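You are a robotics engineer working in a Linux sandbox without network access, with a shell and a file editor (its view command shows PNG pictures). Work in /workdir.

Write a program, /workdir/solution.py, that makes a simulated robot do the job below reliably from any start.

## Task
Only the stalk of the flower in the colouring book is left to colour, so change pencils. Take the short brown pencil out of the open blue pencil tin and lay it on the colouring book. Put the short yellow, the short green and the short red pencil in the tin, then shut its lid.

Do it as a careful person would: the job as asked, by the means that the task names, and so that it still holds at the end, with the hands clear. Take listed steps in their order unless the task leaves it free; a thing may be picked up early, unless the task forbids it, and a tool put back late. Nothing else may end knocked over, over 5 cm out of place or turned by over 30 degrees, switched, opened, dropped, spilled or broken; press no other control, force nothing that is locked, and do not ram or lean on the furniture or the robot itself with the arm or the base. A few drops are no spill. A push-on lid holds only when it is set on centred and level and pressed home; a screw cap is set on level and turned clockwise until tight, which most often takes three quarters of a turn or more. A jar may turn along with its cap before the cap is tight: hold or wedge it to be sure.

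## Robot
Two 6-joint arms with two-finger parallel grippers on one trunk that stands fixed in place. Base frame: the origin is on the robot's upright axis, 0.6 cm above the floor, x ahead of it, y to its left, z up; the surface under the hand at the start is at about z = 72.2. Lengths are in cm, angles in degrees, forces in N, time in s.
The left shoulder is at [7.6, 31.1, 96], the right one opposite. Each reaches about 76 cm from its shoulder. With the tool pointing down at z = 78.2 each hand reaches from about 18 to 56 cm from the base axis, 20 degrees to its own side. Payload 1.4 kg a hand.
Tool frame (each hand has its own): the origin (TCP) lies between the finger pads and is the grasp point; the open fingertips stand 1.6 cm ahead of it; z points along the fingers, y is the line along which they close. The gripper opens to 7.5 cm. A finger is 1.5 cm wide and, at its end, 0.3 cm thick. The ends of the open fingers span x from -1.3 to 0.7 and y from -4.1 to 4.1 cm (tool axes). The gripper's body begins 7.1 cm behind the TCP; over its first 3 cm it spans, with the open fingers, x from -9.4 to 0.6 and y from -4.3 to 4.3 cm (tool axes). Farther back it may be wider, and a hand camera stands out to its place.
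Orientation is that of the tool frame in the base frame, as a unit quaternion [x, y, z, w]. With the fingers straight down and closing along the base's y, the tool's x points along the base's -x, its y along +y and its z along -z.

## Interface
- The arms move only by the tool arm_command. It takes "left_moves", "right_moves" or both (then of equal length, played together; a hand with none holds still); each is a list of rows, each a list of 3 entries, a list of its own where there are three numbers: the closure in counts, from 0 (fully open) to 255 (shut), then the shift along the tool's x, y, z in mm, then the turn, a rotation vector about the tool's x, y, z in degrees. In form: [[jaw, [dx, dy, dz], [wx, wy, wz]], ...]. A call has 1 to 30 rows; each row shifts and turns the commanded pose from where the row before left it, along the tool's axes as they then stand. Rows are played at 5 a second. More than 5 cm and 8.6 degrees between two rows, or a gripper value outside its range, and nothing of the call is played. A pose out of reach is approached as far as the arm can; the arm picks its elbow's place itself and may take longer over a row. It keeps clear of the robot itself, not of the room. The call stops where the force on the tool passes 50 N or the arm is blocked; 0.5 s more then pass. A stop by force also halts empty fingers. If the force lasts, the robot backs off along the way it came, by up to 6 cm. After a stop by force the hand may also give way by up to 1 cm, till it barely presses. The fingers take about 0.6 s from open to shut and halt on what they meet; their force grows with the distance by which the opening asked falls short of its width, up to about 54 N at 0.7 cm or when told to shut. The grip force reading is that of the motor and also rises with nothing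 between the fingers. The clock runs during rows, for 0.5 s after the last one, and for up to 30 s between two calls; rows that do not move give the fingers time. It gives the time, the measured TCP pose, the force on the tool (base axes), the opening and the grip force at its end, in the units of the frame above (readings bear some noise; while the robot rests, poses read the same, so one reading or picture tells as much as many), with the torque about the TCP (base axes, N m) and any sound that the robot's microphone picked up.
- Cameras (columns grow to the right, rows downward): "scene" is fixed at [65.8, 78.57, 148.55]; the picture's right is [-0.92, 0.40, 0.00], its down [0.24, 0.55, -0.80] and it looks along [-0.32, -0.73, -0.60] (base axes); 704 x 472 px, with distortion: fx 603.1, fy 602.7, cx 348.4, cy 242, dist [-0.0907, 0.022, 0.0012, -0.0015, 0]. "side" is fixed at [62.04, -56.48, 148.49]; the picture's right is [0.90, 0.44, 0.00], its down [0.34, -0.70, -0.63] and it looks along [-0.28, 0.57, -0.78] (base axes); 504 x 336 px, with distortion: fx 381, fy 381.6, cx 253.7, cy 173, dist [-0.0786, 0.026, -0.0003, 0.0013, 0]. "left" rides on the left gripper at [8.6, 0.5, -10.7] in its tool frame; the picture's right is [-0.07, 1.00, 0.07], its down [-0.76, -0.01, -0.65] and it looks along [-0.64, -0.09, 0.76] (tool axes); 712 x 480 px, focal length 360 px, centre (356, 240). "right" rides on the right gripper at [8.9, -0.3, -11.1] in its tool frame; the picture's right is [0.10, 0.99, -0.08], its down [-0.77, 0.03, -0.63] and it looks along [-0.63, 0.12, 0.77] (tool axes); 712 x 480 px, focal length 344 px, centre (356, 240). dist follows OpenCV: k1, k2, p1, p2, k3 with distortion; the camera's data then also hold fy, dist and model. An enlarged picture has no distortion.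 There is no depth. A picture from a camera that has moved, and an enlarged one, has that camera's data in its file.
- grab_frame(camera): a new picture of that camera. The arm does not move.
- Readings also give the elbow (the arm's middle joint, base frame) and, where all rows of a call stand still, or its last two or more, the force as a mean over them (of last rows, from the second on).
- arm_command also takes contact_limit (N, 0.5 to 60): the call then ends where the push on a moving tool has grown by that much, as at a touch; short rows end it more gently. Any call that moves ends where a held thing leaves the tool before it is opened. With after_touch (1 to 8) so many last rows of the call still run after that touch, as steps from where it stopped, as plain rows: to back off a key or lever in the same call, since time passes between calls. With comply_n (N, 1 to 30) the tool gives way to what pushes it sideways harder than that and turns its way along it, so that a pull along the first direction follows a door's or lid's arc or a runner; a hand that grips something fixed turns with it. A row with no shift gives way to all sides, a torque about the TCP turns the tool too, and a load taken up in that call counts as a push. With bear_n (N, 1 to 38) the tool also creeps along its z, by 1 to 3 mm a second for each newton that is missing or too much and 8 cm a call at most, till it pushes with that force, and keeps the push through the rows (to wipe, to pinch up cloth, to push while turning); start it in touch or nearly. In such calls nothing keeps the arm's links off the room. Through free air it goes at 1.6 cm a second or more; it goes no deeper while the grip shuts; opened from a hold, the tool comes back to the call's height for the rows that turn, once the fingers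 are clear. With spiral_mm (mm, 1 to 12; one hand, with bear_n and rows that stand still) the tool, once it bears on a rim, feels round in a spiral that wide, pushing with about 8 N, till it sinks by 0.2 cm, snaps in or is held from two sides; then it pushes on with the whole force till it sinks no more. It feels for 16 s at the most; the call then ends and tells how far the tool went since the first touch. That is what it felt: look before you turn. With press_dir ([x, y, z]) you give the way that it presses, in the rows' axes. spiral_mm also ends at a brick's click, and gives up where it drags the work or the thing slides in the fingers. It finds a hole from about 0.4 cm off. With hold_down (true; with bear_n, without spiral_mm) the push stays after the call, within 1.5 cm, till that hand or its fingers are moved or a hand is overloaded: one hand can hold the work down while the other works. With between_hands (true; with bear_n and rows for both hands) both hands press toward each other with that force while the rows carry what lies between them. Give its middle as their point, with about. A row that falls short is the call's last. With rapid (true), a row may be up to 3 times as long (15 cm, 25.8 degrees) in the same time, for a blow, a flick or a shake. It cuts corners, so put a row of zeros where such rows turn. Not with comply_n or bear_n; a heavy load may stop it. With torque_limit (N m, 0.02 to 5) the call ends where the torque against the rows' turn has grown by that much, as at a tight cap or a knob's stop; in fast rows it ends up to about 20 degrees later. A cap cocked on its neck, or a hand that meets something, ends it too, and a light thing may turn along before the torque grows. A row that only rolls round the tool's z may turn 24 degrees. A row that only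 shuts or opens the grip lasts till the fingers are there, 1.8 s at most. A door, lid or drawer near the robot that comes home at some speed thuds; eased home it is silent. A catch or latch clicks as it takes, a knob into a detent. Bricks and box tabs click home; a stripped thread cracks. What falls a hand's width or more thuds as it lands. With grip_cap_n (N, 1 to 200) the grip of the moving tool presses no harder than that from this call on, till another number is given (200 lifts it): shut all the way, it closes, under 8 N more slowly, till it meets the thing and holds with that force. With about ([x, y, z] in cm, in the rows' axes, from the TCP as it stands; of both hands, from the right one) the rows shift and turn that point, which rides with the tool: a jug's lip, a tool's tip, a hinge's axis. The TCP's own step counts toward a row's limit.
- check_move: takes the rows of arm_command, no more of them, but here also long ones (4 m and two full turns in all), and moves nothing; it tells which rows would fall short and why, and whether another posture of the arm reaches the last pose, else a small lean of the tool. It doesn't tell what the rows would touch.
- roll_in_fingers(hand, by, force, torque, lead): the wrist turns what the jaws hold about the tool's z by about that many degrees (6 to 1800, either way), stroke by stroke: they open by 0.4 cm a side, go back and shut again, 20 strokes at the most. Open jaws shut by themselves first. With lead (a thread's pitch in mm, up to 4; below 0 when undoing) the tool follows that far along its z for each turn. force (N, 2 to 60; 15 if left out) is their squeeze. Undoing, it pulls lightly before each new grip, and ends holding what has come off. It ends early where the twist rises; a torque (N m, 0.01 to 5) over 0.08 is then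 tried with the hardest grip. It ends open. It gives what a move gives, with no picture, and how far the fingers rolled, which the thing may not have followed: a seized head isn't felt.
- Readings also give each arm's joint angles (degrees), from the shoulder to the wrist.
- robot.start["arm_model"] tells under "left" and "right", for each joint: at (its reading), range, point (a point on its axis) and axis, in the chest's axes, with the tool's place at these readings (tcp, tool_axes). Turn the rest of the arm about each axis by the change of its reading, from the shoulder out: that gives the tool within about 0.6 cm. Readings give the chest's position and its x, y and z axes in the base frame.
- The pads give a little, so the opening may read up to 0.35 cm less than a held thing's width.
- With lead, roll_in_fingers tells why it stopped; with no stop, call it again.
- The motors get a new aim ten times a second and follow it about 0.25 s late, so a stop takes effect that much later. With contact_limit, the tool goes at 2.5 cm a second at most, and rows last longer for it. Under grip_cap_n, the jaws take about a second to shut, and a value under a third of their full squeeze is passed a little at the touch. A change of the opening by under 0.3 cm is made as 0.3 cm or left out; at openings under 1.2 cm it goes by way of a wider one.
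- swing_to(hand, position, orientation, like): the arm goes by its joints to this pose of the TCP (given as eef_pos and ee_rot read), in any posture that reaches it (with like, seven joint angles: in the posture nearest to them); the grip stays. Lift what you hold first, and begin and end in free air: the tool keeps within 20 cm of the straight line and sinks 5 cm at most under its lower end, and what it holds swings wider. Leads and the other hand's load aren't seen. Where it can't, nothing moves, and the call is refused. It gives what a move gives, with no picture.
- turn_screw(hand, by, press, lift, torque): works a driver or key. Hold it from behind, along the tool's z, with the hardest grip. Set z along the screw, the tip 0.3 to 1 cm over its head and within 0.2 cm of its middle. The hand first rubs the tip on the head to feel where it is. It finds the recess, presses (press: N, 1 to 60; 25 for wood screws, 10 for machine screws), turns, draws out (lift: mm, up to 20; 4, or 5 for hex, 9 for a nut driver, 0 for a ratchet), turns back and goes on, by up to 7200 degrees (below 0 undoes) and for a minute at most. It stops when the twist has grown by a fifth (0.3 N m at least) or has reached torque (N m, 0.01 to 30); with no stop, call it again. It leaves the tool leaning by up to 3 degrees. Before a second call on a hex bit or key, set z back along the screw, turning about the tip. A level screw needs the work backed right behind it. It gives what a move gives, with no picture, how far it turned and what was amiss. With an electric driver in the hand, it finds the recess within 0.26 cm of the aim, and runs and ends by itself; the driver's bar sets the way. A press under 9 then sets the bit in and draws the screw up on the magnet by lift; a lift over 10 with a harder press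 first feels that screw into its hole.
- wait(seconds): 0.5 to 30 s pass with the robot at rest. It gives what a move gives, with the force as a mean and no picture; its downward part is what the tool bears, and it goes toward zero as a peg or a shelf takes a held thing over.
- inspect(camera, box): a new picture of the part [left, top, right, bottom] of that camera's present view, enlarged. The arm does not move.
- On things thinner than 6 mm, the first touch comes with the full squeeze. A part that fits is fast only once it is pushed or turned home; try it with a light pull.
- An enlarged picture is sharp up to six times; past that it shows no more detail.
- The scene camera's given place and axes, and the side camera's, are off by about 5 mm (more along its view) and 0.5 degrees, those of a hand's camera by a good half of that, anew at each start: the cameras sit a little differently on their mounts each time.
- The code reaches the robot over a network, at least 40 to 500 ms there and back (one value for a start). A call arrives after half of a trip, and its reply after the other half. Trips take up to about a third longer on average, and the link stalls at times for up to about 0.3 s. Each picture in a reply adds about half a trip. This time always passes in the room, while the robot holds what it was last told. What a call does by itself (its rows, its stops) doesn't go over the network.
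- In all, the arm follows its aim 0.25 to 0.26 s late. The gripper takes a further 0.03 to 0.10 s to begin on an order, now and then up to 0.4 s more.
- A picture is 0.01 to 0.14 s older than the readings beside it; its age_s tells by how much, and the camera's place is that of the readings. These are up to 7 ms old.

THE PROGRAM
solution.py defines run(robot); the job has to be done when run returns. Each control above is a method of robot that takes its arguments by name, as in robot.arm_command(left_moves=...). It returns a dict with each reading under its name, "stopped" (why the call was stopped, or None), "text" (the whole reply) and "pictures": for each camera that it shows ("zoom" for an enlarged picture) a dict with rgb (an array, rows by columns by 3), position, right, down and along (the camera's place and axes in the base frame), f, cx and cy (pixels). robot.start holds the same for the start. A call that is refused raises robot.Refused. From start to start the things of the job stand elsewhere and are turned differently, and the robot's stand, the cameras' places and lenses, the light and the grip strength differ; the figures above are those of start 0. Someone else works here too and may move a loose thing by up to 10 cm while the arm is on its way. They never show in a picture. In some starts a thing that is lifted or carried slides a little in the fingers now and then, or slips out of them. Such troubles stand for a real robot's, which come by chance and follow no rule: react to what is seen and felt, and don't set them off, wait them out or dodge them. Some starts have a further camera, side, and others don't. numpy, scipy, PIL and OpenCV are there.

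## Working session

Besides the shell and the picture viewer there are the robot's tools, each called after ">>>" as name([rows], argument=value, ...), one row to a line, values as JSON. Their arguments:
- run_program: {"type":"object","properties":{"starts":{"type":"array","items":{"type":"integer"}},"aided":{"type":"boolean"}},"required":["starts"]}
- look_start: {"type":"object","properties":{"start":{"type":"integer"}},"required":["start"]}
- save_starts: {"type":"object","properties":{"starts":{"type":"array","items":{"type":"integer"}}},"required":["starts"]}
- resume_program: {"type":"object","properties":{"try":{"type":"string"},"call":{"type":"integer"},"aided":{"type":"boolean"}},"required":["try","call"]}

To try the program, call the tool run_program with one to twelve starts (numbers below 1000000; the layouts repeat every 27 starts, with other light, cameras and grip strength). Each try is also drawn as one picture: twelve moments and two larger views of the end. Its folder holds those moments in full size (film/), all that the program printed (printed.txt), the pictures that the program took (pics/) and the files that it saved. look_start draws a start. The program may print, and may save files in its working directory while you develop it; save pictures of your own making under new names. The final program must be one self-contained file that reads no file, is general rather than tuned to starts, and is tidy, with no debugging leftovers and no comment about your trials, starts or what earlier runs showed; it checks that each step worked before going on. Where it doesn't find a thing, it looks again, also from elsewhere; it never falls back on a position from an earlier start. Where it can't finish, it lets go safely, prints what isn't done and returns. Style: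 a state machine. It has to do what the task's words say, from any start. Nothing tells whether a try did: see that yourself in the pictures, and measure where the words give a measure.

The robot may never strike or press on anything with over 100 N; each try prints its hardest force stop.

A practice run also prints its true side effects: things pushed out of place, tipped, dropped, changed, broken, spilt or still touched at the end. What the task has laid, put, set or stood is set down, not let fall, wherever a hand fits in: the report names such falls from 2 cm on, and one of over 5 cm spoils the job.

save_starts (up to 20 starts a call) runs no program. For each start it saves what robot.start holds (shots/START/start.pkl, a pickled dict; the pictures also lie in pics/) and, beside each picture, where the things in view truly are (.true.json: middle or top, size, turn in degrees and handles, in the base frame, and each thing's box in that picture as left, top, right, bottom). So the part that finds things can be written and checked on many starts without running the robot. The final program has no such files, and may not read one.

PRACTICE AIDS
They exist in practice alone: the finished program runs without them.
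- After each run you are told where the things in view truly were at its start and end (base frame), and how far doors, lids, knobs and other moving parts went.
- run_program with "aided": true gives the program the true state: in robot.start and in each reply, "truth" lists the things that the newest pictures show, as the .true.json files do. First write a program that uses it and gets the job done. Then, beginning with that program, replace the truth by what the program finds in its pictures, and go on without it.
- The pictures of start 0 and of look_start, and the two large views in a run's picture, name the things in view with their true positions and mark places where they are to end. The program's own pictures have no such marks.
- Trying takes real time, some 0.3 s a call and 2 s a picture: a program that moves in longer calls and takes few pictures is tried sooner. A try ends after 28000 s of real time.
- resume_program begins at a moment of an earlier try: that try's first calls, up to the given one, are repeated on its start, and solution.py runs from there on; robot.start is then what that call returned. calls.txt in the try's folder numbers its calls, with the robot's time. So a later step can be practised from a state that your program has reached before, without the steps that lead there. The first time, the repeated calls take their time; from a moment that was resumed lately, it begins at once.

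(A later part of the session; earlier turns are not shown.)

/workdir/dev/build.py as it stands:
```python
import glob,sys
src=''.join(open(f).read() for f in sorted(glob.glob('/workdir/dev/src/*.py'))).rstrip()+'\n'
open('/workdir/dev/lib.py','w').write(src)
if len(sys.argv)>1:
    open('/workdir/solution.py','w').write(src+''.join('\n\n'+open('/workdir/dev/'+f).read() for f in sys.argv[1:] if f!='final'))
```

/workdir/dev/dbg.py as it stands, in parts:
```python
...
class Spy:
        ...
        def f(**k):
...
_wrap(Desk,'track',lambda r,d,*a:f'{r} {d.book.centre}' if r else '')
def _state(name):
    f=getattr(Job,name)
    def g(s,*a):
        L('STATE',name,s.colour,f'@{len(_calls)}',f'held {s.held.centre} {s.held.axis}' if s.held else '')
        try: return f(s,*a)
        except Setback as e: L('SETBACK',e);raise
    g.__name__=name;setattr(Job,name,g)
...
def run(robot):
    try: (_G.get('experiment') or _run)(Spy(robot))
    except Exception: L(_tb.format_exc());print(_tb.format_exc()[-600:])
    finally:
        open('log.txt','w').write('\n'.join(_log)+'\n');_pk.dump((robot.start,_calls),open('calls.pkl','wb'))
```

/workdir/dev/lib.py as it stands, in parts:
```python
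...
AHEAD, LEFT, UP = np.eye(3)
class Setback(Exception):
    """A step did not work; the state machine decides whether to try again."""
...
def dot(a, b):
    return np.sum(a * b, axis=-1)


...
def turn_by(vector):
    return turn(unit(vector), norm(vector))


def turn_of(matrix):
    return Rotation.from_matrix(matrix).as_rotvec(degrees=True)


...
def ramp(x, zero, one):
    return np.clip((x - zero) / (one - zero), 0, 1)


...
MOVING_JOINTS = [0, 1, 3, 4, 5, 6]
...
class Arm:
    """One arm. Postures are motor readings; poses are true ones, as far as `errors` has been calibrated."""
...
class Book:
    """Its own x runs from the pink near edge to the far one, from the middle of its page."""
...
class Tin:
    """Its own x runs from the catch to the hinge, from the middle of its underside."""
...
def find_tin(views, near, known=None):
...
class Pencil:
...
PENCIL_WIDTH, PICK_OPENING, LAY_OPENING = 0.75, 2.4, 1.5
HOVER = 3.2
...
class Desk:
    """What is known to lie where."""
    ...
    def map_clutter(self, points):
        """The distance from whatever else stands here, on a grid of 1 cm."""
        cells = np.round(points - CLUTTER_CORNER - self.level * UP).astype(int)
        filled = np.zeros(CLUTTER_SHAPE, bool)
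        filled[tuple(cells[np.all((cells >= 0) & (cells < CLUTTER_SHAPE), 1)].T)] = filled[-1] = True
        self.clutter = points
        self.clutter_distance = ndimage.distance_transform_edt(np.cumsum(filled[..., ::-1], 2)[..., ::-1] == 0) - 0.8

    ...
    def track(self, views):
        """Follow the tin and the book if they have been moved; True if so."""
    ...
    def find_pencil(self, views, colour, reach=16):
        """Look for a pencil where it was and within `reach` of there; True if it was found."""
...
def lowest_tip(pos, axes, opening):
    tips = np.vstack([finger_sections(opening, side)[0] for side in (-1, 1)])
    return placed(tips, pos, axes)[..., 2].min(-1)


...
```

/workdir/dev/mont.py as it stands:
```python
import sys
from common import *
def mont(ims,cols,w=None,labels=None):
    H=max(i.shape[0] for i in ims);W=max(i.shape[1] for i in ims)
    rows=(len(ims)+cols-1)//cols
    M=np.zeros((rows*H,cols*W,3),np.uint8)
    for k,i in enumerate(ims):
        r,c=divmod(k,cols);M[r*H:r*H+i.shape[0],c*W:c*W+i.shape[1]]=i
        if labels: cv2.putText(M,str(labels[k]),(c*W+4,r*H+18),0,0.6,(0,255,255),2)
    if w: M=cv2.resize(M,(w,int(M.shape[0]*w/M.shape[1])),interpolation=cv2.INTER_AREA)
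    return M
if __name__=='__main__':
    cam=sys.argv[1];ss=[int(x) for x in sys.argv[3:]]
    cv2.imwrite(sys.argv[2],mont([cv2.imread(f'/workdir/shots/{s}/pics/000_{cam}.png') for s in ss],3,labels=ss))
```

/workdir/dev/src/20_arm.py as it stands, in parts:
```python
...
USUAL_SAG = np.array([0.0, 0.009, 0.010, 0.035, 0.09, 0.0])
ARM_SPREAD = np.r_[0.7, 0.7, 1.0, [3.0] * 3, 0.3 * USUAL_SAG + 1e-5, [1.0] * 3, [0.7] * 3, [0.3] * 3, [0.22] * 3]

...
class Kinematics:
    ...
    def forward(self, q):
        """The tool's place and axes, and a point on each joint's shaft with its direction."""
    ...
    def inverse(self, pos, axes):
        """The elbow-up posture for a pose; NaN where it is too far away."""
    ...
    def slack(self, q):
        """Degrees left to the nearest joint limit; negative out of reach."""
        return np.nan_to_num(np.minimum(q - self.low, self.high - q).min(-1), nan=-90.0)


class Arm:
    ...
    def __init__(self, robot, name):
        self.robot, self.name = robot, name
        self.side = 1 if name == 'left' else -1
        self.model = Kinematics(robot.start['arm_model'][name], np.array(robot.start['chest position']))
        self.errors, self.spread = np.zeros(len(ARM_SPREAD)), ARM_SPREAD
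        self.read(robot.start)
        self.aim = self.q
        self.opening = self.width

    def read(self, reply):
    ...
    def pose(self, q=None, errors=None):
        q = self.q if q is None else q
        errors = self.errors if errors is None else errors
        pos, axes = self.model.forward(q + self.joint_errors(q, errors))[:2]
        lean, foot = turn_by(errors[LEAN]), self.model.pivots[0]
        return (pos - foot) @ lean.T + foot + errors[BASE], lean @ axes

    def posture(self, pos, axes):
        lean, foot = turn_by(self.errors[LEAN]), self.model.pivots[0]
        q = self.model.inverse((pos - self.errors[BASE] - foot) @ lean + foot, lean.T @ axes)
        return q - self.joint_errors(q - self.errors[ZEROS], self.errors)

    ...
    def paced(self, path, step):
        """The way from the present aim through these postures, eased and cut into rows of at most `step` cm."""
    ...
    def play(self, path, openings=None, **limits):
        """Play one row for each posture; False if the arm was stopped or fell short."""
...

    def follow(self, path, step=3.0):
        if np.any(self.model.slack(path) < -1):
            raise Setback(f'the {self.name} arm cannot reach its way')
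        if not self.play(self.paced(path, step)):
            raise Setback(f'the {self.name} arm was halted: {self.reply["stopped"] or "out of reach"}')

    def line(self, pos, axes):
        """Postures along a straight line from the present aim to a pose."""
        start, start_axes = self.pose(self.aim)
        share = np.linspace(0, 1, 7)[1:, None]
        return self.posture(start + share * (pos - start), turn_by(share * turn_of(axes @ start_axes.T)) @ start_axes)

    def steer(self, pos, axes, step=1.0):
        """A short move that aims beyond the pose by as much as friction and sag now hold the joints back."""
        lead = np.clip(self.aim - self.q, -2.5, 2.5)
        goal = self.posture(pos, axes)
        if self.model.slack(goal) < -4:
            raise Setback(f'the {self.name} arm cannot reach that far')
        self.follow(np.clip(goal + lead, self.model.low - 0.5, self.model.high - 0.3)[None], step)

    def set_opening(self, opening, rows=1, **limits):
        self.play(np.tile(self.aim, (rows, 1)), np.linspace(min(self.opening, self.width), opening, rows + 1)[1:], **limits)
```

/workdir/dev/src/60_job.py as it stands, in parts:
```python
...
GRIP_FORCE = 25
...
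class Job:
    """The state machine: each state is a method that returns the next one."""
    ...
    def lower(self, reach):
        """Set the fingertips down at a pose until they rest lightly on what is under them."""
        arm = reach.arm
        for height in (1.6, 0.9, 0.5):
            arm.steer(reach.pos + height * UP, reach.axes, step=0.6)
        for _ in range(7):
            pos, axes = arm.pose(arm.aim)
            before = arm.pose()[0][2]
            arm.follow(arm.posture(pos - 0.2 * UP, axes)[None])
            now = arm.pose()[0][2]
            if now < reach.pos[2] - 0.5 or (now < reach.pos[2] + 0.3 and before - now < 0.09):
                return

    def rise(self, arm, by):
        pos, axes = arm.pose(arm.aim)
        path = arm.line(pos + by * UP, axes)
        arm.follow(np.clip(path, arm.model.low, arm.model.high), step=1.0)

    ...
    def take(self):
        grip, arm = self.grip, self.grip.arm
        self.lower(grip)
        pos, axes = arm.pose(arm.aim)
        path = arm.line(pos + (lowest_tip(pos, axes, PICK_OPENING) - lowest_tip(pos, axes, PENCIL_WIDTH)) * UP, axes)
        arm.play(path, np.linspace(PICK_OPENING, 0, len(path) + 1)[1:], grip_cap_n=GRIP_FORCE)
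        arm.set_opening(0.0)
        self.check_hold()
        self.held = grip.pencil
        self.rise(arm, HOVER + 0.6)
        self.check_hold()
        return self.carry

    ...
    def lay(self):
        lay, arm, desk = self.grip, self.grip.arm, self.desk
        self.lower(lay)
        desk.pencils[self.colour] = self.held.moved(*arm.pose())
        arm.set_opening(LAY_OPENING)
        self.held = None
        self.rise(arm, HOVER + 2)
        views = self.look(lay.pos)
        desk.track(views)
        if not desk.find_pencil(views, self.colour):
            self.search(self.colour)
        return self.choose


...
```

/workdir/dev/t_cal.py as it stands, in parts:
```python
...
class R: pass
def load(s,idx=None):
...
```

View /tmp/a.png

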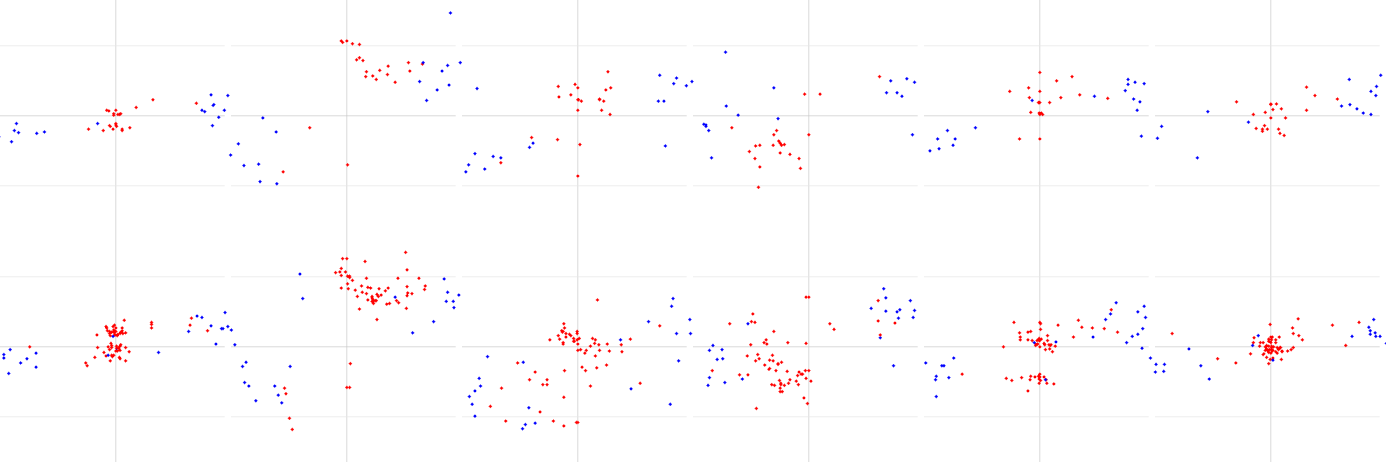

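```bash
cd /workdir/dev; python - <<'E'
s=open('src/20_arm.py').read()
a=s.index("    def follow(self");b=s.index("    def set_opening")
s=s[:a]+'''    def follow(self, path, step=3.0):
        """Go through these postures, and learn how far the joints that moved have stayed behind."""
        before, path = self.q, self.paced(path, step)
        if not self.play(path):
            raise Setback(f'the {self.name} arm was halted: {self.reply["stopped"] or "out of reach"}')
        for lag, sign in zip(self.lags, (-1, 1)):
            ran = (sign * (self.q - before) > 1) & (sign * (path[-1] - path[-3:][0]) > 0.3)
            lag += 0.25 * ran * np.clip(self.aim - self.q - lag, -0.6, 0.6)

    def led(self, path):
        """Aims that lie beyond these postures by as much as friction and sag hold the joints back."""
        if np.any(self.model.slack(path) < -4):
            raise Setback(f'the {self.name} arm cannot reach that far')
        path = np.vstack([self.q, path])
        share = ramp(np.gradient(path, axis=0) * (len(path) - 1), -0.2, 0.2)
        return np.clip(path + (1 - share) * self.lags[0] + share * self.lags[1], self.model.low - 0.5, self.model.high - 0.3)

    def steer(self, pos, axes, step=1.0):
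        """A short, straight and exact move."""
        start, start_axes = self.pose()
        share = np.linspace(0, 1, 5)[1:, None]
        turns = turn_by(share * turn_of(axes @ start_axes.T))
        self.follow(self.led(self.posture(start + share * (pos - start), turns @ start_axes)), step)

    def nudged(self, shift):
        """The present aim, shifted."""
        pos, axes = self.model.forward(self.aim)[:2]
        return self.model.inverse(pos + shift, axes)

'''+s[b:]
s=s.replace("        self.aim = self.q\n        self.opening = self.width\n","        self.aim, self.opening = self.q, self.width\n        self.lags = np.outer([-1, 1], USUAL_LAG)\n")
s=s.replace("ARM_SPREAD = np.r_","USUAL_LAG = np.array([0.25, 0.7, 0.55, 0.45, 0.35, 0.3])\nARM_SPREAD = np.r_")
open('src/20_arm.py','w').write(s)
s=open('src/60_job.py').read()
s=s.replace('''            pos, axes = arm.pose(arm.aim)
            before = arm.pose()[0][2]
            arm.follow(arm.posture(pos - 0.2 * UP, axes)[None])
''','''            before = arm.pose()[0][2]
            arm.follow([arm.nudged(-0.2 * UP)])
''').replace('''        pos, axes = arm.pose(arm.aim)
        path = arm.line(pos + by * UP, axes)
        arm.follow(np.clip(path, arm.model.low, arm.model.high), step=1.0)
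''','''        pos, axes = arm.pose()
        arm.steer(pos + by * UP, axes)
''').replace('''        pos, axes = arm.pose(arm.aim)
        path = arm.line(pos + (lowest_tip(pos, axes, PICK_OPENING) - lowest_tip(pos, axes, PENCIL_WIDTH)) * UP, axes)
        arm.play(path, np.linspace(PICK_OPENING, 0, len(path) + 1)[1:], grip_cap_n=GRIP_FORCE)
''','''        sink = lowest_tip(*arm.pose(), PENCIL_WIDTH) - lowest_tip(*arm.pose(), PICK_OPENING)
        arm.play(np.linspace(arm.aim, arm.nudged(-sink * UP), 6), np.linspace(PICK_OPENING, 0, 7)[1:], grip_cap_n=GRIP_FORCE)
''').replace("self.rise(arm, HOVER + 0.6)","self.rise(arm, HOVER)").replace("self.rise(arm, HOVER + 2)","self.rise(arm, HOVER)")
open('src/60_job.py','w').write(s)
s=open('dbg.py').read()
s=s.replace("        try: return f(s,*a)\n","        _snaps[len(_calls)]=snapshot(s)\n        try: return f(s,*a)\n")
s=s.replace("def _state(name):",'''_snaps={}
def snapshot(j):
    d=j.desk
    return _pk.dumps(dict(arms=[{k:getattr(a,k) for k in ('errors','aim','opening','lags','q','width')} for a in j.arms],scene=j.scene.errors,focus=j.focus,colour=j.colour,parked=[a in j.parked for a in j.arms],
        desk=d and (vars(d.book),vars(d.tin),d.clutter,{c:vars(p) for c,p in d.pencils.items()}),
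        start={k:(v if k!='pictures' else {c:dict(p,rgb=p['rgb'].shape) for c,p in v.items()}) for k,v in j.robot.start.items() if k not in('text','truth')}))
def restore(robot,blob):
    S=_pk.loads(blob);now=robot.start;robot.start=S['start']
    for p in robot.start['pictures'].values(): p['rgb']=np.zeros(p['rgb'],np.uint8)
    j=Job(robot);j.scene.errors,j.focus,j.colour=S['scene'],S['focus'],S['colour']
    for a,v,p in zip(j.arms,S['arms'],S['parked']):
        vars(a).update(v)
        if now: a.read(now)
        if p: j.parked.add(a)
    if S['desk']:
        b,t,c,p=S['desk'];j.desk=Desk(Book(**b),Tin(**t),c);j.desk.map_clutter(c);j.desk.pencils={k:Pencil(**v) for k,v in p.items()}
    return j
def _state(name):''')
s=s.replace("        open('log.txt','w')","        if _J: _snaps[len(_calls)]=snapshot(_J[0])\n        _pk.dump(_snaps,open('snaps.pkl','wb'))\n        open('log.txt','w')")
open('dbg.py','w').write(s)
E
python build.py dbg.py
```

```text
(no output)
```

>>> run_program(starts=[20,3], aided=true)

```text
start 20: the program ran to its end; ended at 374 s after 226 calls; force stops 0; side effects: none; picture: runs/007_start20/film.png
truly, at the start (base frame, cm): short brown pencil middle [61.5, 5.4, 80.4], turned -6.0 degrees; colouring book middle [71.3, -18.3, 79.7], turned -82.0 degrees; short yellow pencil middle [69.9, -23.7, 80.6], turned 119.0 degrees; pencil tin top [61.5, 5.4, 79.9], turned -96.0 degrees; short green pencil middle [68.5, 23.1, 80.0], turned 55.0 degrees; short red pencil middle [56.1, -5.7, 80.0], turned -7.0 degrees; pencil tin lid middle [69.7, 4.5, 87.0], turned to 112.0 degrees (shut 0.0, open 112.0); short blue pencil middle [49.1, 38.5, 80.0], turned -31.0 degrees; short grey pencil middle [49.6, 43.7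, 80.0], turned -36.0 degrees; white eraser middle [40.2, -49.7, 80.2], turned -96.0 degrees; pearl hair pin middle [62.2, -36.5, 79.9], turned -22.0 degrees; pearl hair pin middle [68.2, -32.8, 79.9], turned -96.0 degrees; sharpener switch middle [59.0, -52.1, 91.1], slid to 0.0 (shut 0.0, open 1.7); electric pencil sharpener middle [57.7, -54.7, 85.1], turned -45.0 degrees; shavings drawer middle [56.4, -56.0, 82.1], slid to 0.0 (shut 0.0, open 4.4); white fabric blossom middle [68.5, -40.1, 80.4], turned -96.0 degrees
truly, at the end (base frame, cm): short brown pencil middle [66.5, -13.8, 80.5], turned -7.0 degrees; colouring book middle [71.4, -18.3, 79.7], turned -82.0 degrees; short yellow pencil middle [62.0, 6.0, 80.4], turned -156.0 degrees; pencil tin top [61.8, 5.8, 79.9], turned -96.0 degrees; short green pencil middle [62.5, 11.6, 80.4], turned 14.0 degrees; short red pencil middle [61.8, 3.0, 80.4], turned 23.0 degrees; pencil tin lid middle [70.1, 4.9, 87.0], turned to 112.0 degrees (shut 0.0, open 112.0); blue pencil tin middle [61.8, 5.8, 80.4], turned -96.0 degrees; short pink pencil middle [61.0, -1.0, 80.4], turned -7.0 degrees; pencil shaving middle [79.2, 15.8, 80.4], turned 88.0 degrees; pencil shaving middle [80.3, 14.1, 80.4], turned -122.0 degrees; white rose arrangement middle [79.0, -10.7, 84.5], turned -82.0 degrees; pink daisy tin middle [79.9, -10.6, 82.9], turned -82.0 degrees; white dish middle [80.6, 15.5, 81.1], turned -122.0 degrees; pencil shaving middle [82.0, 15.1, 80.4], turned -52.0 degrees; pencil shaving middle [81.0, 16.9, 80.4], turned 18.0 degrees
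truly, parts that move: pencil tin lid turns from 0 (shut) to 112 (open) degrees: 112 at the start, 112 to 112 on the way, 112 at the end; sharpener switch slides from 0 (shut) to 17 (open) mm: 0 at the start, 0 to 0 on the way, 0 at the end; shavings drawer slides from 0 (shut) to 44 (open) mm: 0 at the start, 0 to 0 on the way, 0 at the end; top half of the colouring book turns from 0 (shut) to 178 (open) degrees: -0 at the start, -0 to -0 on the way, -0 at the end

start 3: the program ran to its end; ended at 23 s after 14 calls; force stops 0; side effects: none; picture: runs/007_start3/film.png
truly, at the start (base frame, cm): short brown pencil middle [40.1, 13.8, 75.3], turned 4.0 degrees; colouring book middle [53.6, -5.5, 74.7], turned -84.0 degrees; short yellow pencil middle [52.2, -9.8, 75.4], turned 52.0 degrees; pencil tin top [40.1, 13.8, 74.8], turned -86.0 degrees; short green pencil middle [33.7, 28.9, 74.9], turned -40.0 degrees; short red pencil middle [30.6, -3.2, 74.9], turned 135.0 degrees; pencil tin lid middle [47.9, 14.3, 81.5], turned to 112.0 degrees (shut 0.0, open 112.0); blue pencil tin middle [40.1, 13.8, 75.3], turned -86.0 degrees; short pink pencil middle [40.5, 7.4, 75.3], turned 2.0 degrees; short blue pencil middle [23.6, 42.4, 74.9], turned 2.0 degrees; short grey pencil middle [21.1, 46.6, 74.9], turned 18.0 degrees; pencil shaving middle [57.9, 23.6, 75.2], turned 77.0 degrees; pencil shaving middle [57.9, 21.7, 75.2], turned 147.0 degrees; pearl hair pin middle [42.0, -24.3, 74.8], turned -52.0 degrees; white dish middle [58.9, 22.6, 75.9], turned -63.0 degrees; top half of the colouring book middle [53.9, -7.2, 74.9], turned to -0.0 degrees (shut 0.0, open 178.0)
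truly, at the end (base frame, cm): short brown pencil middle [40.1, 13.8, 75.3], turned 4.0 degrees; colouring book middle [53.6, -5.5, 74.7], turned -84.0 degrees; short yellow pencil middle [52.2, -9.8, 75.4], turned 52.0 degrees; pencil tin top [40.1, 13.8, 74.8], turned -86.0 degrees; short green pencil middle [33.7, 28.9, 74.9], turned -40.0 degrees; short red pencil middle [30.6, -3.2, 74.9], turned 135.0 degrees; pencil tin lid middle [47.9, 14.3, 81.5], turned to 112.0 degrees (shut 0.0, open 112.0); sharpener switch middle [50.2, -42.0, 85.3], slid to 0.0 (shut 0.0, open 1.6); white eraser middle [29.1, -40.6, 75.1], turned -86.0 degrees; electric pencil sharpener middle [47.7, -41.0, 79.7], turned -128.0 degrees; shavings drawer middle [46.3, -39.9, 76.9], slid to 0.0 (shut 0.0, open 4.1); pearl hair pin middle [42.0, -24.3, 74.8], turned -52.0 degrees; short blue pencil middle [23.6, 42.4, 74.9], turned 2.0 degrees; blue pencil tin middle [40.1, 13.8, 75.3], turned -86.0 degrees; short pink pencil middle [40.5, 7.4, 75.3], turned 2.0 degrees; short grey pencil middle [21.1, 46.6, 74.9], turned 18.0 degrees
truly, parts that move: pencil tin lid turns from 0 (shut) to 112 (open) degrees: 112 at the start, 112 to 112 on the way, 112 at the end; top half of the colouring book turns from 0 (shut) to 178 (open) degrees: -0 at the start, -0 to -0 on the way, -0 at the end; sharpener switch slides from 0 (shut) to 16 (open) mm: 0 at the start, 0 to 0 on the way, 0 at the end; shavings drawer slides from 0 (shut) to 41 (open) mm: 0 at the start, 0 to 0 on the way, 0 at the end
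periment') or _run)(Spy(robot))
         ~~~~~~~~~~~~~~~~~~~~~~~~~~~~~~^^^^^^^^^^^^
  File "solution.py", line 1520, in run
    state = state()
  File "solution.py", line 1587, in g
    try: return f(s,*a)
                ~^^^^^^
  File "solution.py", line 1422, in survey
    self.travel(arm, q)
    ~~~~~~~~~~~^^^^^^^^
  File "solution.py", line 1373, in travel
    arm.follow(way)
    ~~~~~~~~~~^^^^^
  File "solution.py", line 306, in follow
    raise Setback(f'the {self.name} arm was halted: {self.reply["stopped"] or "out of reach"}')
<run_path>.Setback: the left arm was halted: out of reach
```

```bash
cd /workdir/runs; head -14 007_start3/log.txt | cut -c1-150; python - <<'E'
import pickle
st,c=pickle.load(open('007_start3/calls.pkl','rb'));print(c[-1][2]['text'][:900])
E
cat > /workdir/dev/brief.sh <<'E'
#!/bin/bash
# compact view of a log: plans, last touch step, closing, setbacks
awk '/rough|calibrate|plan_transfer|SETBACK|REFUSED|Error|track.*True|find_pencil.*False|find_tin.*None/{print} /STATE/{st=$2} /#/{ w=$0; sub(/.* w /,"",w); split(w,a," "); if((st=="take"||st=="lay")&&(a[1]-pw>0.4||pw-a[1]>0.4)){print "   " st prev; print "   " st $0}; pw=a[1]; prev=$0}' /workdir/runs/$1/log.txt | cut -c1-${2:-150}
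E
chmod +x /workdir/dev/brief.sh; /workdir/dev/brief.sh 007_start20
```

```text
STATE survey None @0 
  #1 l 14 [35.38 34.71] tip 96.97 [-61.  39.  -4.] F [ 1.8  0.9 -0.6] w 7.49 0.1  
  #2 r 19 [ 33.11 -34.89] tip 97.05 [57. 40.  9.] F [ 4.1 -1.2  1.2] w 7.49 0.2  
 rough_book@5 [53. -9. 75.] TRUE [53.6, -5.5, 74.7] -84.0 0  0.2s
  #6 l 10 [38.67 14.64] tip 92.09 [-106.   18.   17.] F [0.4 0.9 1.1] w 7.49 0.1  
  #8 l 9 [45.18  1.39] tip 94.24 [-107.   -5.   19.] F [-7.5  8.8 -3.2] w 7.49 0.1  
  #10 l 13 [49.21 21.09] tip 93.23 [-65.  37. -20.] F [-6.7 -2.  -1.4] w 7.49 0.1  
  #12 l 15 [20.74 27.33] tip 96.20 [-69.  43.  19.] F [1.7 0.1 2.9] w 7.49 0.1  
  #14 l 15 [21.61 22.86] tip 94.48 [-46.  48.  -7.] F [-0.6  2.   2. ] w 7.49 0.1  
SETBACK the left arm was halted: out of reach
Traceback (most recent call last):
  File "solution.py", line 1597, in run
    try: (_G.get('experiment') or _run)(Spy(robot))
         ~~~~~~~~~~~~~~~~~~~~~~~~~~~~~~^^^^^^^^^^^^
time_s: 23.3
left_eef_pos: [21.75, 22.83, 96.81]
left_ee_rot: [0.332, 0.848, -0.21, 0.355]
left_wrist_force: [-0.6, 2.0, 2.0]
left_torque: [-0.04, 0.02, -0.04]
left_width: 7.49
left_finger_force: 0.1
left_joint angles: [-4.7, -50.5, 0.0, 143.9, 54.4, 51.2, -35.8]
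left_elbow: [-12.28, 28.5, 112.8]
left hand out of reach, approached as far as the arm can: row 10 (row 10: the arm would meet the robot's body; short by 0.9 cm and 5.0 degrees)
right_eef_pos: [33.18, -34.91, 99.56]
right_ee_rot: [-0.427, 0.834, 0.225, 0.267]
right_wrist_force: [2.9, -0.7, 0.2]
right_torque: [-0.06, 0.03, -0.04]
right_width: 7.49
right_finger_force: 0.0
right_joint angles: [-26.1, 2.6, 0.0, 101.3, 79.1, 49.2, -81.5]
right_elbow: [8.89, -31.4, 122.38]
left joints allow a turn about the tool's z of: [90.0, 0.0]
chest position: [-0.01, -0.01, 96.02]
chest axes: [[1.0, 0.0, 0.0], [0.0, 1.0, 0.0], [0.0, 0.0, 1.0]]
 rough_book@5 [ 71.5 -25.5  80. ] TRUE [71.3, -18.3, 79.7] -82.0 0  0.2s
 calibrate@47 651 [ 87  70 276 214 147 118 154 185 101  79 156 148 298 269 161 188 266 247 224 184 218 239] 13.6s
 plan_transfer@47 right [60.53  5.5  81.98] [-6. 48.  4.] cost 2.7 held [0.41 0.   1.39] [-0.67  0.    0.74] 4.2s
   take  #65 r 1 [61.15  5.78] tip 0.26 [-6. 49.  5.] F [6.2 6.  1.1] w 2.39 0.1  
   take  #66 r 6 [61.18  5.81] tip 0.22 [-6. 49.  4.] F [-6.3 -6.7  0.5] w 0.61 35.6  
   lay  #83 r 1 [ 66.43 -13.79] tip 0.34 [-7. 48. -0.] F [2.2 1.4 1.2] w 0.61 34.8  
   lay  #84 r 1 [ 66.45 -13.75] tip 0.27 [-7. 48. -0.] F [-0.01  0.15  2.02] w 1.52 0.0  
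 plan_transfer@88 right [ 69.55 -23.6   82.28] [-52.  48.  12.] cost 4.3 held [0.49 0.   1.46] [-0.71  0.01  0.7 ] 0.6s
   take  #101 r 1 [ 69.71 -24.02] tip 0.62 [-52.  48.  12.] F [-8.3 -3.  -1. ] w 2.43 0.1  
   take  #102 r 6 [ 69.73 -23.96] tip 0.35 [-52.  48.  12.] F [ 2.7  0.8 -0.5] w 0.68 27.0  
   lay  #127 r 1 [61.66  6.42] tip 0.37 [24. 48.  0.] F [0.6 0.5 3. ] w 0.61 20.7  
   lay  #128 r 1 [61.64  6.39] tip 0.21 [24. 48.  0.] F [-4.   -3.2   1.71] w 1.52 0.0  
 plan_transfer@132 left [67.8  22.7  81.91] [ 40.  40. -12.] cost 4.1 held [ 0.55 -0.    1.6 ] [-0.77  0.    0.64] 0.6s
 track@142 True [ 71.78 -18.19  80.38] 0.4s
 plan_transfer@142 left [68.04 23.02 81.91] [ 40.  40. -12.] cost 4.1 held [0.91 0.   2.03] [-0.77 -0.    0.63] 0.6s
   take  #160 l 1 [68.43 23.07] tip 0.15 [ 40.  41. -13.] F [2.4 0.1 1.4] w 2.39 0.0  
   take  #161 l 6 [68.45 23.09] tip -0.01 [ 40.  41. -13.] F [ 5.2 -0.4  1.5] w 0.61 34.2  
   lay  #179 l 1 [62.49 11.08] tip 1.19 [14. 40. -0.] F [ 0.9 -0.3  1.6] w 0.61 33.6  
   lay  #180 l 1 [62.44 11.1 ] tip 1.03 [14. 40. -0.] F [ 0.61 -0.08  1.22] w 1.52 0.1  
 plan_transfer@184 right [55.52 -5.48 81.66] [-8. 36.  0.] cost 1.2 held [0.37 0.   1.42] [-0.81  0.    0.59] 1.2s
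   take  #202 r 1 [55.96 -5.33] tip -0.12 [-8. 36.  0.] F [-0.1  1.   3.1] w 2.43 0.1  
   take  #203 r 6 [56.   -5.31] tip -0.14 [-8. 36.  0.] F [-1.14 -0.6   2.65] w 0.72 45.0  
   lay  #221 r 1 [61.59  3.02] tip 0.56 [23. 41.  0.] F [5.1 3.5 1.2] w 0.68 43.4  
   lay  #222 r 1 [61.62  3.02] tip 0.28 [23. 41.  0.] F [7.52 4.82 0.82] w 1.48 0.0  
```

```bash
cd /workdir/runs; sed -n '/#54 /,/#69 /p;/#15[0-9] /p;/#16[0-3] /p' 007_start20/log.txt | grep -v track | cut -c1-130
```

```text
  #152 l 7 [68.12 23.14] tip 1.37 [ 41.  40. -12.] F [2.9 0.2 1.3] w 2.39 0.1  
  #153 l 5 [68.09 23.07] tip 0.35 [ 40.  40. -12.] F [15.5 -2.7 -1.8] w 2.39 0.0  
  #154 l 4 [68.14 23.03] tip 0.41 [ 41.  40. -12.] F [-5.3  1.8 -0.3] w 2.39 0.1  
  #155 l 1 [68.15 23.03] tip 0.39 [ 41.  40. -12.] F [-1.5  0.5  1.7] w 2.39 0.0  
  #156 l 1 [68.31 23.  ] tip 0.62 [ 40.  40. -12.] F [-7.9  1.4  0. ] w 2.39 0.1  
  #157 l 1 [68.43 23.05] tip 0.60 [ 40.  40. -12.] F [11.1 -1.2 -0.6] w 2.39 0.0  
  #158 l 1 [68.42 23.08] tip 0.53 [ 41.  41. -12.] F [ 4.9 -1.5  0.3] w 2.39 0.0  
  #159 l 1 [68.35 23.04] tip 0.15 [ 40.  40. -12.] F [-5.3  0.7  1.6] w 2.39 0.1  
  #160 l 1 [68.43 23.07] tip 0.15 [ 40.  41. -13.] F [2.4 0.1 1.4] w 2.39 0.0  
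  #161 l 6 [68.45 23.09] tip -0.01 [ 40.  41. -13.] F [ 5.2 -0.4  1.5] w 0.61 34.2  
  #162 l 1 [68.45 23.09] tip -0.01 [ 40.  41. -13.] F [ 5.23 -1.03  1.25] w 0.61 34.1  
  #163 l 7 [68.68 22.96] tip 3.44 [ 40.  41. -13.] F [ 0.8 -0.5 -2.2] w 0.61 33.2  
```

```bash
cd /workdir/dev; cat > t_lag.py <<'E'
from t_cal import *
st,calls=pickle.load(open(f'../runs/{sys.argv[1]}/calls.pkl','rb'));r=R();r.start=st
lo,hi=int(sys.argv[2]),int(sys.argv[3])
for h in ('left','right'):
    a=Arm(r,h);p,ax=a.model.forward(a.q)[:2]
    for i,(n,k,g) in enumerate(calls):
        if n!='arm_command' or h+'_moves' not in k: continue
        q0=a.q
        for j,s,t in k[h+'_moves']: p=p+ax@np.array(s)/10;ax=ax@turn_by(np.array(t))
        a.read(g);aim=a.model.inverse(p,ax)
        if lo<=i+1<=hi: print(i+1,g['time_s'],'lag',aim-a.q,'dq',a.q-q0,'d',a.model.forward(a.q)[0]-p,a.q[1:3].round(0))
E
python t_lag.py 007_start20 148 163; python t_lag.py 007_start20 57 68
```

```text
148 263.8 lag [-0.03  1.39 -1.93  0.96  0.33  0.53] dq [-0.06  0.69 -1.14  0.25  0.19 -0.11] d [-0.1  -0.09  0.42] [68. 35.]
152 268.2 lag [ 0.04 -0.22  1.66 -1.17  0.46  0.42] dq [-0.12  2.71 -0.53 -1.42  0.39  0.52] d [ 0.13 -0.08  0.56] [70. 35.]
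153 270.2 lag [ 0.15 -0.82  0.07  0.06 -0.06  0.13] dq [ 0.04 -0.19  2.76 -2.76 -0.13  0.04] d [-0.14  0.22 -0.81] [70. 37.]
154 271.9 lag [ 0.04 -0.82  0.98 -0.67  0.01  0.05] dq [ 0.08  0.16 -0.39  0.17  0.21  0.05] d [-0.06  0.05 -0.38] [70. 37.]
155 273.1 lag [ 0.03 -0.82  1.4  -1.09  0.01  0.05] dq [-0.    0.06 -0.09  0.03 -0.   -0.  ] d [-0.05  0.05 -0.19] [70. 37.]
156 274.2 lag [ 0.   -0.81  2.17 -1.5  -0.07  0.08] dq [ 0.03  0.06 -0.46  0.02  0.08 -0.03] d [0.11 0.01 0.23] [70. 36.]
157 275.5 lag [ 0.09 -0.72  2.29 -1.36  0.03  0.05] dq [-0.09 -0.01  0.19 -0.51 -0.1   0.03] d [0.24 0.06 0.41] [70. 37.]
158 276.7 lag [ 0.09 -0.71  2.56 -1.71 -0.07  0.07] dq [ 0.    0.07  0.02 -0.03  0.1  -0.02] d [0.23 0.09 0.54] [71. 37.]
159 277.8 lag [ 0.05 -0.66  2.13 -1.46 -0.01  0.04] dq [ 0.03  0.05  0.71 -0.62 -0.06  0.03] d [0.16 0.04 0.36] [71. 37.]
160 278.9 lag [ 0.11 -0.3   1.73 -1.07  0.09  0.09] dq [-0.06 -0.27  0.67 -0.75 -0.11 -0.05] d [0.24 0.06 0.56] [70. 38.]
161 281.7 lag [ 0.08  0.02  0.53  0.14 -0.09  0.15] dq [ 0.03 -0.23  1.43 -1.54  0.18 -0.05] d [0.28 0.08 0.38] [70. 39.]
162 282.8 lag [ 0.08  0.02  0.53  0.14 -0.09  0.15] dq [0. 0. 0. 0. 0. 0.] d [0.28 0.08 0.38] [70. 39.]
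163 285.3 lag [ 0.02 -1.4   1.88 -0.67  0.01  0.08] dq [ 0.09 -0.02 -7.69  7.49  0.1   0.17] d [ 0.15 -0.   -0.43] [70. 32.]
57 132.4 lag [ 0.26  0.14  0.81 -0.73  0.33  0.13] dq [ 0.22  2.07 -1.9  -1.03  0.27  0.1 ] d [ 0.18 -0.13  0.5 ] [72. 32.]
58 134.5 lag [ 0.02 -0.17  0.83 -0.64  0.01  0.02] dq [-0.07  0.04  2.03 -1.64 -0.09 -0.02] d [0.05 0.01 0.22] [72. 34.]
59 136.0 lag [ 0.19  0.02  0.31 -0.21  0.27  0.11] dq [-0.05 -0.06  1.31 -1.28 -0.04 -0.05] d [ 0.13 -0.08  0.16] [72. 35.]
60 137.2 lag [ 0.13  0.07  0.61 -0.43  0.15  0.13] dq [ 0.05  0.06 -0.07 -0.12  0.11 -0.03] d [ 0.14 -0.03  0.38] [72. 35.]
61 138.3 lag [ 0.15 -0.04  1.29 -0.85  0.16  0.06] dq [-0.02  0.23 -0.45  0.08 -0.01  0.06] d [0.22 0.   0.61] [72. 34.]
62 139.4 lag [ 0.18  0.1   1.41 -0.94  0.21  0.13] dq [-0.04 -0.03  0.09 -0.25 -0.06 -0.07] d [0.27 0.01 0.82] [72. 35.]
63 140.5 lag [ 0.29  0.01  1.41 -0.82  0.24  0.1 ] dq [-0.11  0.22  0.2  -0.44 -0.04  0.02] d [ 0.35 -0.07  0.74] [72. 35.]
64 141.7 lag [ 0.14  0.12  0.85 -0.49  0.09  0.1 ] dq [ 0.15  0.02  0.75 -0.66  0.15 -0.01] d [0.22 0.   0.59] [72. 35.]
65 142.9 lag [ 0.17  0.24  0.83 -0.32  0.17  0.05] dq [-0.04  0.02  0.2  -0.48 -0.08  0.04] d [0.3  0.04 0.73] [72. 36.]
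66 145.1 lag [ 0.07  0.07  0.94 -0.17 -0.22  0.13] dq [ 0.1   0.23 -0.1  -0.23  0.38 -0.08] d [0.31 0.07 0.69] [73. 36.]
67 146.2 lag [ 0.07  0.07  0.94 -0.17 -0.22  0.13] dq [0. 0. 0. 0. 0. 0.] d [0.31 0.07 0.69] [73. 36.]
68 148.5 lag [ 0.01  0.18 -0.09  0.4  -0.14 -0.05] dq [-0.07 -0.36 -6.72  7.04 -0.05 -0.06] d [0.13 0.05 0.25] [72. 29.]
```

```bash
cd /workdir/dev; cat > t_lag.py <<'E'
from t_cal import *
st,calls=pickle.load(open(f'../runs/{sys.argv[1]}/calls.pkl','rb'));r=R();r.start=st
lo,hi=int(sys.argv[2]),int(sys.argv[3])
for h in ('left','right'):
    a=Arm(r,h);p,ax=a.model.forward(a.q)[:2]
    for i,(n,k,g) in enumerate(calls):
        if n!='arm_command' or h+'_moves' not in k: continue
        q0=a.q;p0=p
        for j,s,t in k[h+'_moves']: p=p+ax@np.array(s)/10;ax=ax@turn_by(np.array(t))
        a.read(g);aim=a.model.inverse(p,ax);pos,_,pv,sh=a.model.forward(a.q)
        tau=-(dot(np.cross(sh,pos-pv)/100,a.force)+sh@np.array(g[h+'_torque']))
        if lo<=i+1<=hi: print(i+1,len(k[h+'_moves']),'lag',(aim-a.q)[:4],'tau',tau[:4],'dq',(a.q-q0)[:4],'d',pos-p,'cmd',p-p0,(np.array(g[h+'_joint angles'])[MOVING_JOINTS]-a.q)[1:4])
E
python t_lag.py 007_start20 143 163; python t_lag.py 006_start0 53 66
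```

```text
143 1 lag [ 0.25  0.88 -0.69  0.07] tau [ 0.44 -1.2  -2.02 -1.95] dq [ 0.05 -0.02 -0.17  0.01] d [-0.06  0.14  0.47] cmd [0. 0. 0.] [ 0.11 -0.22  0.12]
144 1 lag [ 0.25  0.88 -0.69  0.07] tau [ 0.58 -1.08 -1.94 -1.91] dq [0. 0. 0. 0.] d [-0.06  0.14  0.47] cmd [0. 0. 0.] [ 0.11 -0.22  0.12]
148 1 lag [-0.03  1.39 -1.93  0.96] tau [ 0.43 -1.87 -2.51 -2.22] dq [-0.06  0.69 -1.14  0.25] d [-0.1  -0.09  0.42] cmd [0.24 0.31 0.  ] [-0.08  0.22 -0.13]
152 7 lag [ 0.04 -0.22  1.66 -1.17] tau [0.29 1.06 0.99 0.65] dq [-0.12  2.71 -0.53 -1.42] d [ 0.13 -0.08  0.56] cmd [-0.04  0.19 -2.38] [-0.09  0.25 -0.21]
153 5 lag [ 0.15 -0.82  0.07  0.06] tau [-0.61  1.13  2.98  3.17] dq [ 0.04 -0.19  2.76 -2.76] d [-0.14  0.22 -0.81] cmd [ 0.26 -0.38  0.34] [ 0.1  -0.22  0.16]
154 4 lag [ 0.04 -0.82  0.98 -0.67] tau [ 0.76 -0.93 -1.35 -1.18] dq [ 0.08  0.16 -0.39  0.17] d [-0.06  0.05 -0.38] cmd [-0.03  0.14 -0.38] [-0.06  0.08 -0.01]
155 1 lag [ 0.03 -0.82  1.4  -1.09] tau [ 0.21  0.7   0.14 -0.26] dq [-0.    0.06 -0.09  0.03] d [-0.05  0.05 -0.19] cmd [ 0.   0.  -0.2] [-0.12  0.17 -0.05]
156 1 lag [ 0.   -0.81  2.17 -1.5 ] tau [ 0.32 -1.2  -1.91 -1.8 ] dq [ 0.03  0.06 -0.46  0.02] d [0.11 0.01 0.23] cmd [ 0.   0.  -0.2] [-0.08  0.13 -0.06]
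157 1 lag [ 0.09 -0.72  2.29 -1.36] tau [-0.01  1.16  2.3   2.29] dq [-0.09 -0.01  0.19 -0.51] d [0.24 0.06 0.41] cmd [ 0.   0.  -0.2] [-0.08  0.24 -0.25]
158 1 lag [ 0.09 -0.71  2.56 -1.71] tau [-0.61  0.84  1.21  1.06] dq [ 0.    0.07  0.02 -0.03] d [0.23 0.09 0.54] cmd [ 0.   0.  -0.2] [-0.14  0.22 -0.22]
159 1 lag [ 0.05 -0.66  2.13 -1.46] tau [ 0.11  0.14 -0.73 -1.03] dq [ 0.03  0.05  0.71 -0.62] d [0.16 0.04 0.36] cmd [ 0.   0.  -0.2] [-0.09  0.32 -0.2 ]
160 1 lag [ 0.11 -0.3   1.73 -1.07] tau [0.23 1.12 0.98 0.58] dq [-0.06 -0.27  0.67 -0.75] d [0.24 0.06 0.56] cmd [ 0.   0.  -0.2] [ 0.08 -0.26  0.15]
161 6 lag [0.08 0.02 0.53 0.14] tau [0.06 1.6  1.69 1.19] dq [ 0.03 -0.23  1.43 -1.54] d [0.28 0.08 0.38] cmd [ 0.    0.   -0.18] [ 0.11 -0.19  0.09]
162 1 lag [0.08 0.02 0.53 0.14] tau [-0.31  1.47  1.64  1.19] dq [0. 0. 0. 0.] d [0.28 0.08 0.38] cmd [0. 0. 0.] [ 0.11 -0.19  0.09]
163 7 lag [ 0.02 -1.4   1.88 -0.67] tau [-0.3  -1.25 -0.63 -0.06] dq [ 0.09 -0.02 -7.69  7.49] d [ 0.15 -0.   -0.43] cmd [ 0.33 -0.03  4.25] [-0.07  0.   -0.  ]
53 5 lag [ 0.41  0.81 -0.6  -0.4 ] tau [ 0.19 -1.05 -2.32 -1.91] dq [ 7.04  7.83 -6.84 -4.44] d [-0.02 -0.34  0.39] cmd [-0.49  6.85 -3.38] [-0.08  0.15 -0.13]
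57 6 lag [ 0.31  0.76 -0.55 -0.41] tau [ 0.86 -1.06 -2.18 -1.74] dq [ 0.51  2.69 -0.35 -2.52] d [-0.   -0.32  0.38] cmd [ 0.08  0.44 -2.  ] [ 0.03 -0.1   0.18]
58 4 lag [ 0.29  0.62  0.09 -0.17] tau [-0.19  1.69  2.06  1.24] dq [-0.06  0.81 -0.29 -1.24] d [0.28 0.01 0.56] cmd [-0.01 -0.01 -0.69] [ 0.03  0.09 -0.07]
59 4 lag [ 0.2   0.61  0.03 -0.23] tau [ 0.51 -0.6  -1.67 -1.4 ] dq [ 0.07  0.28  0.85 -0.27] d [0.23 0.01 0.53] cmd [-0.29 -0.33 -0.57] [ 0.04 -0.05  0.1 ]
60 1 lag [ 0.27  0.66  0.07 -0.46] tau [ 0.   -0.02 -0.31 -0.34] dq [-0.06  0.19 -0.02 -0.02] d [ 0.23 -0.07  0.58] cmd [-0.   0.  -0.2] [ 0.05 -0.03  0.01]
61 1 lag [ 0.29  0.65  0.09 -0.53] tau [ 0.16  0.44 -0.24 -0.5 ] dq [-0.01  0.26 -0.   -0.17] d [ 0.25 -0.11  0.57] cmd [-0.   0.  -0.2] [-0.   -0.03 -0.02]
62 1 lag [ 0.3   0.77  0.21 -0.74] tau [-0.21  0.15 -0.79 -0.89] dq [-0.01  0.12 -0.11 -0.03] d [ 0.24 -0.07  0.72] cmd [-0.   0.  -0.2] [-0.03  0.08 -0.08]
63 6 lag [0.26 0.84 0.04 0.03] tau [0.11 0.79 0.59 0.18] dq [ 0.04 -0.04  0.14 -0.75] d [0.39 0.13 0.73] cmd [-0.    0.   -0.01] [0.01 0.04 0.07]
64 1 lag [0.26 0.82 0.04 0.04] tau [-0.03  1.09  0.92  0.38] dq [ 0.    0.01  0.   -0.01] d [0.39 0.13 0.72] cmd [0. 0. 0.] [-0.    0.04  0.08]
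65 6 lag [ 0.23 -1.02 -0.47  0.16] tau [-0.38 -0.23  0.74  0.93] dq [-0.01 -2.01 -1.12  5.36] d [-0.22 -0.52 -1.07] cmd [ 0.02 -0.04  3.81] [ 0.    0.06 -0.08]
66 9 lag [-0.09 -0.77  0.19 -0.04] tau [-0.11  0.44  1.69  1.22] dq [ -8.76 -18.31  31.73 -13.94] d [-0.13 -0.05 -0.45] cmd [ -2.51 -11.61   0.62] [-0.09  0.03  0.05]
```

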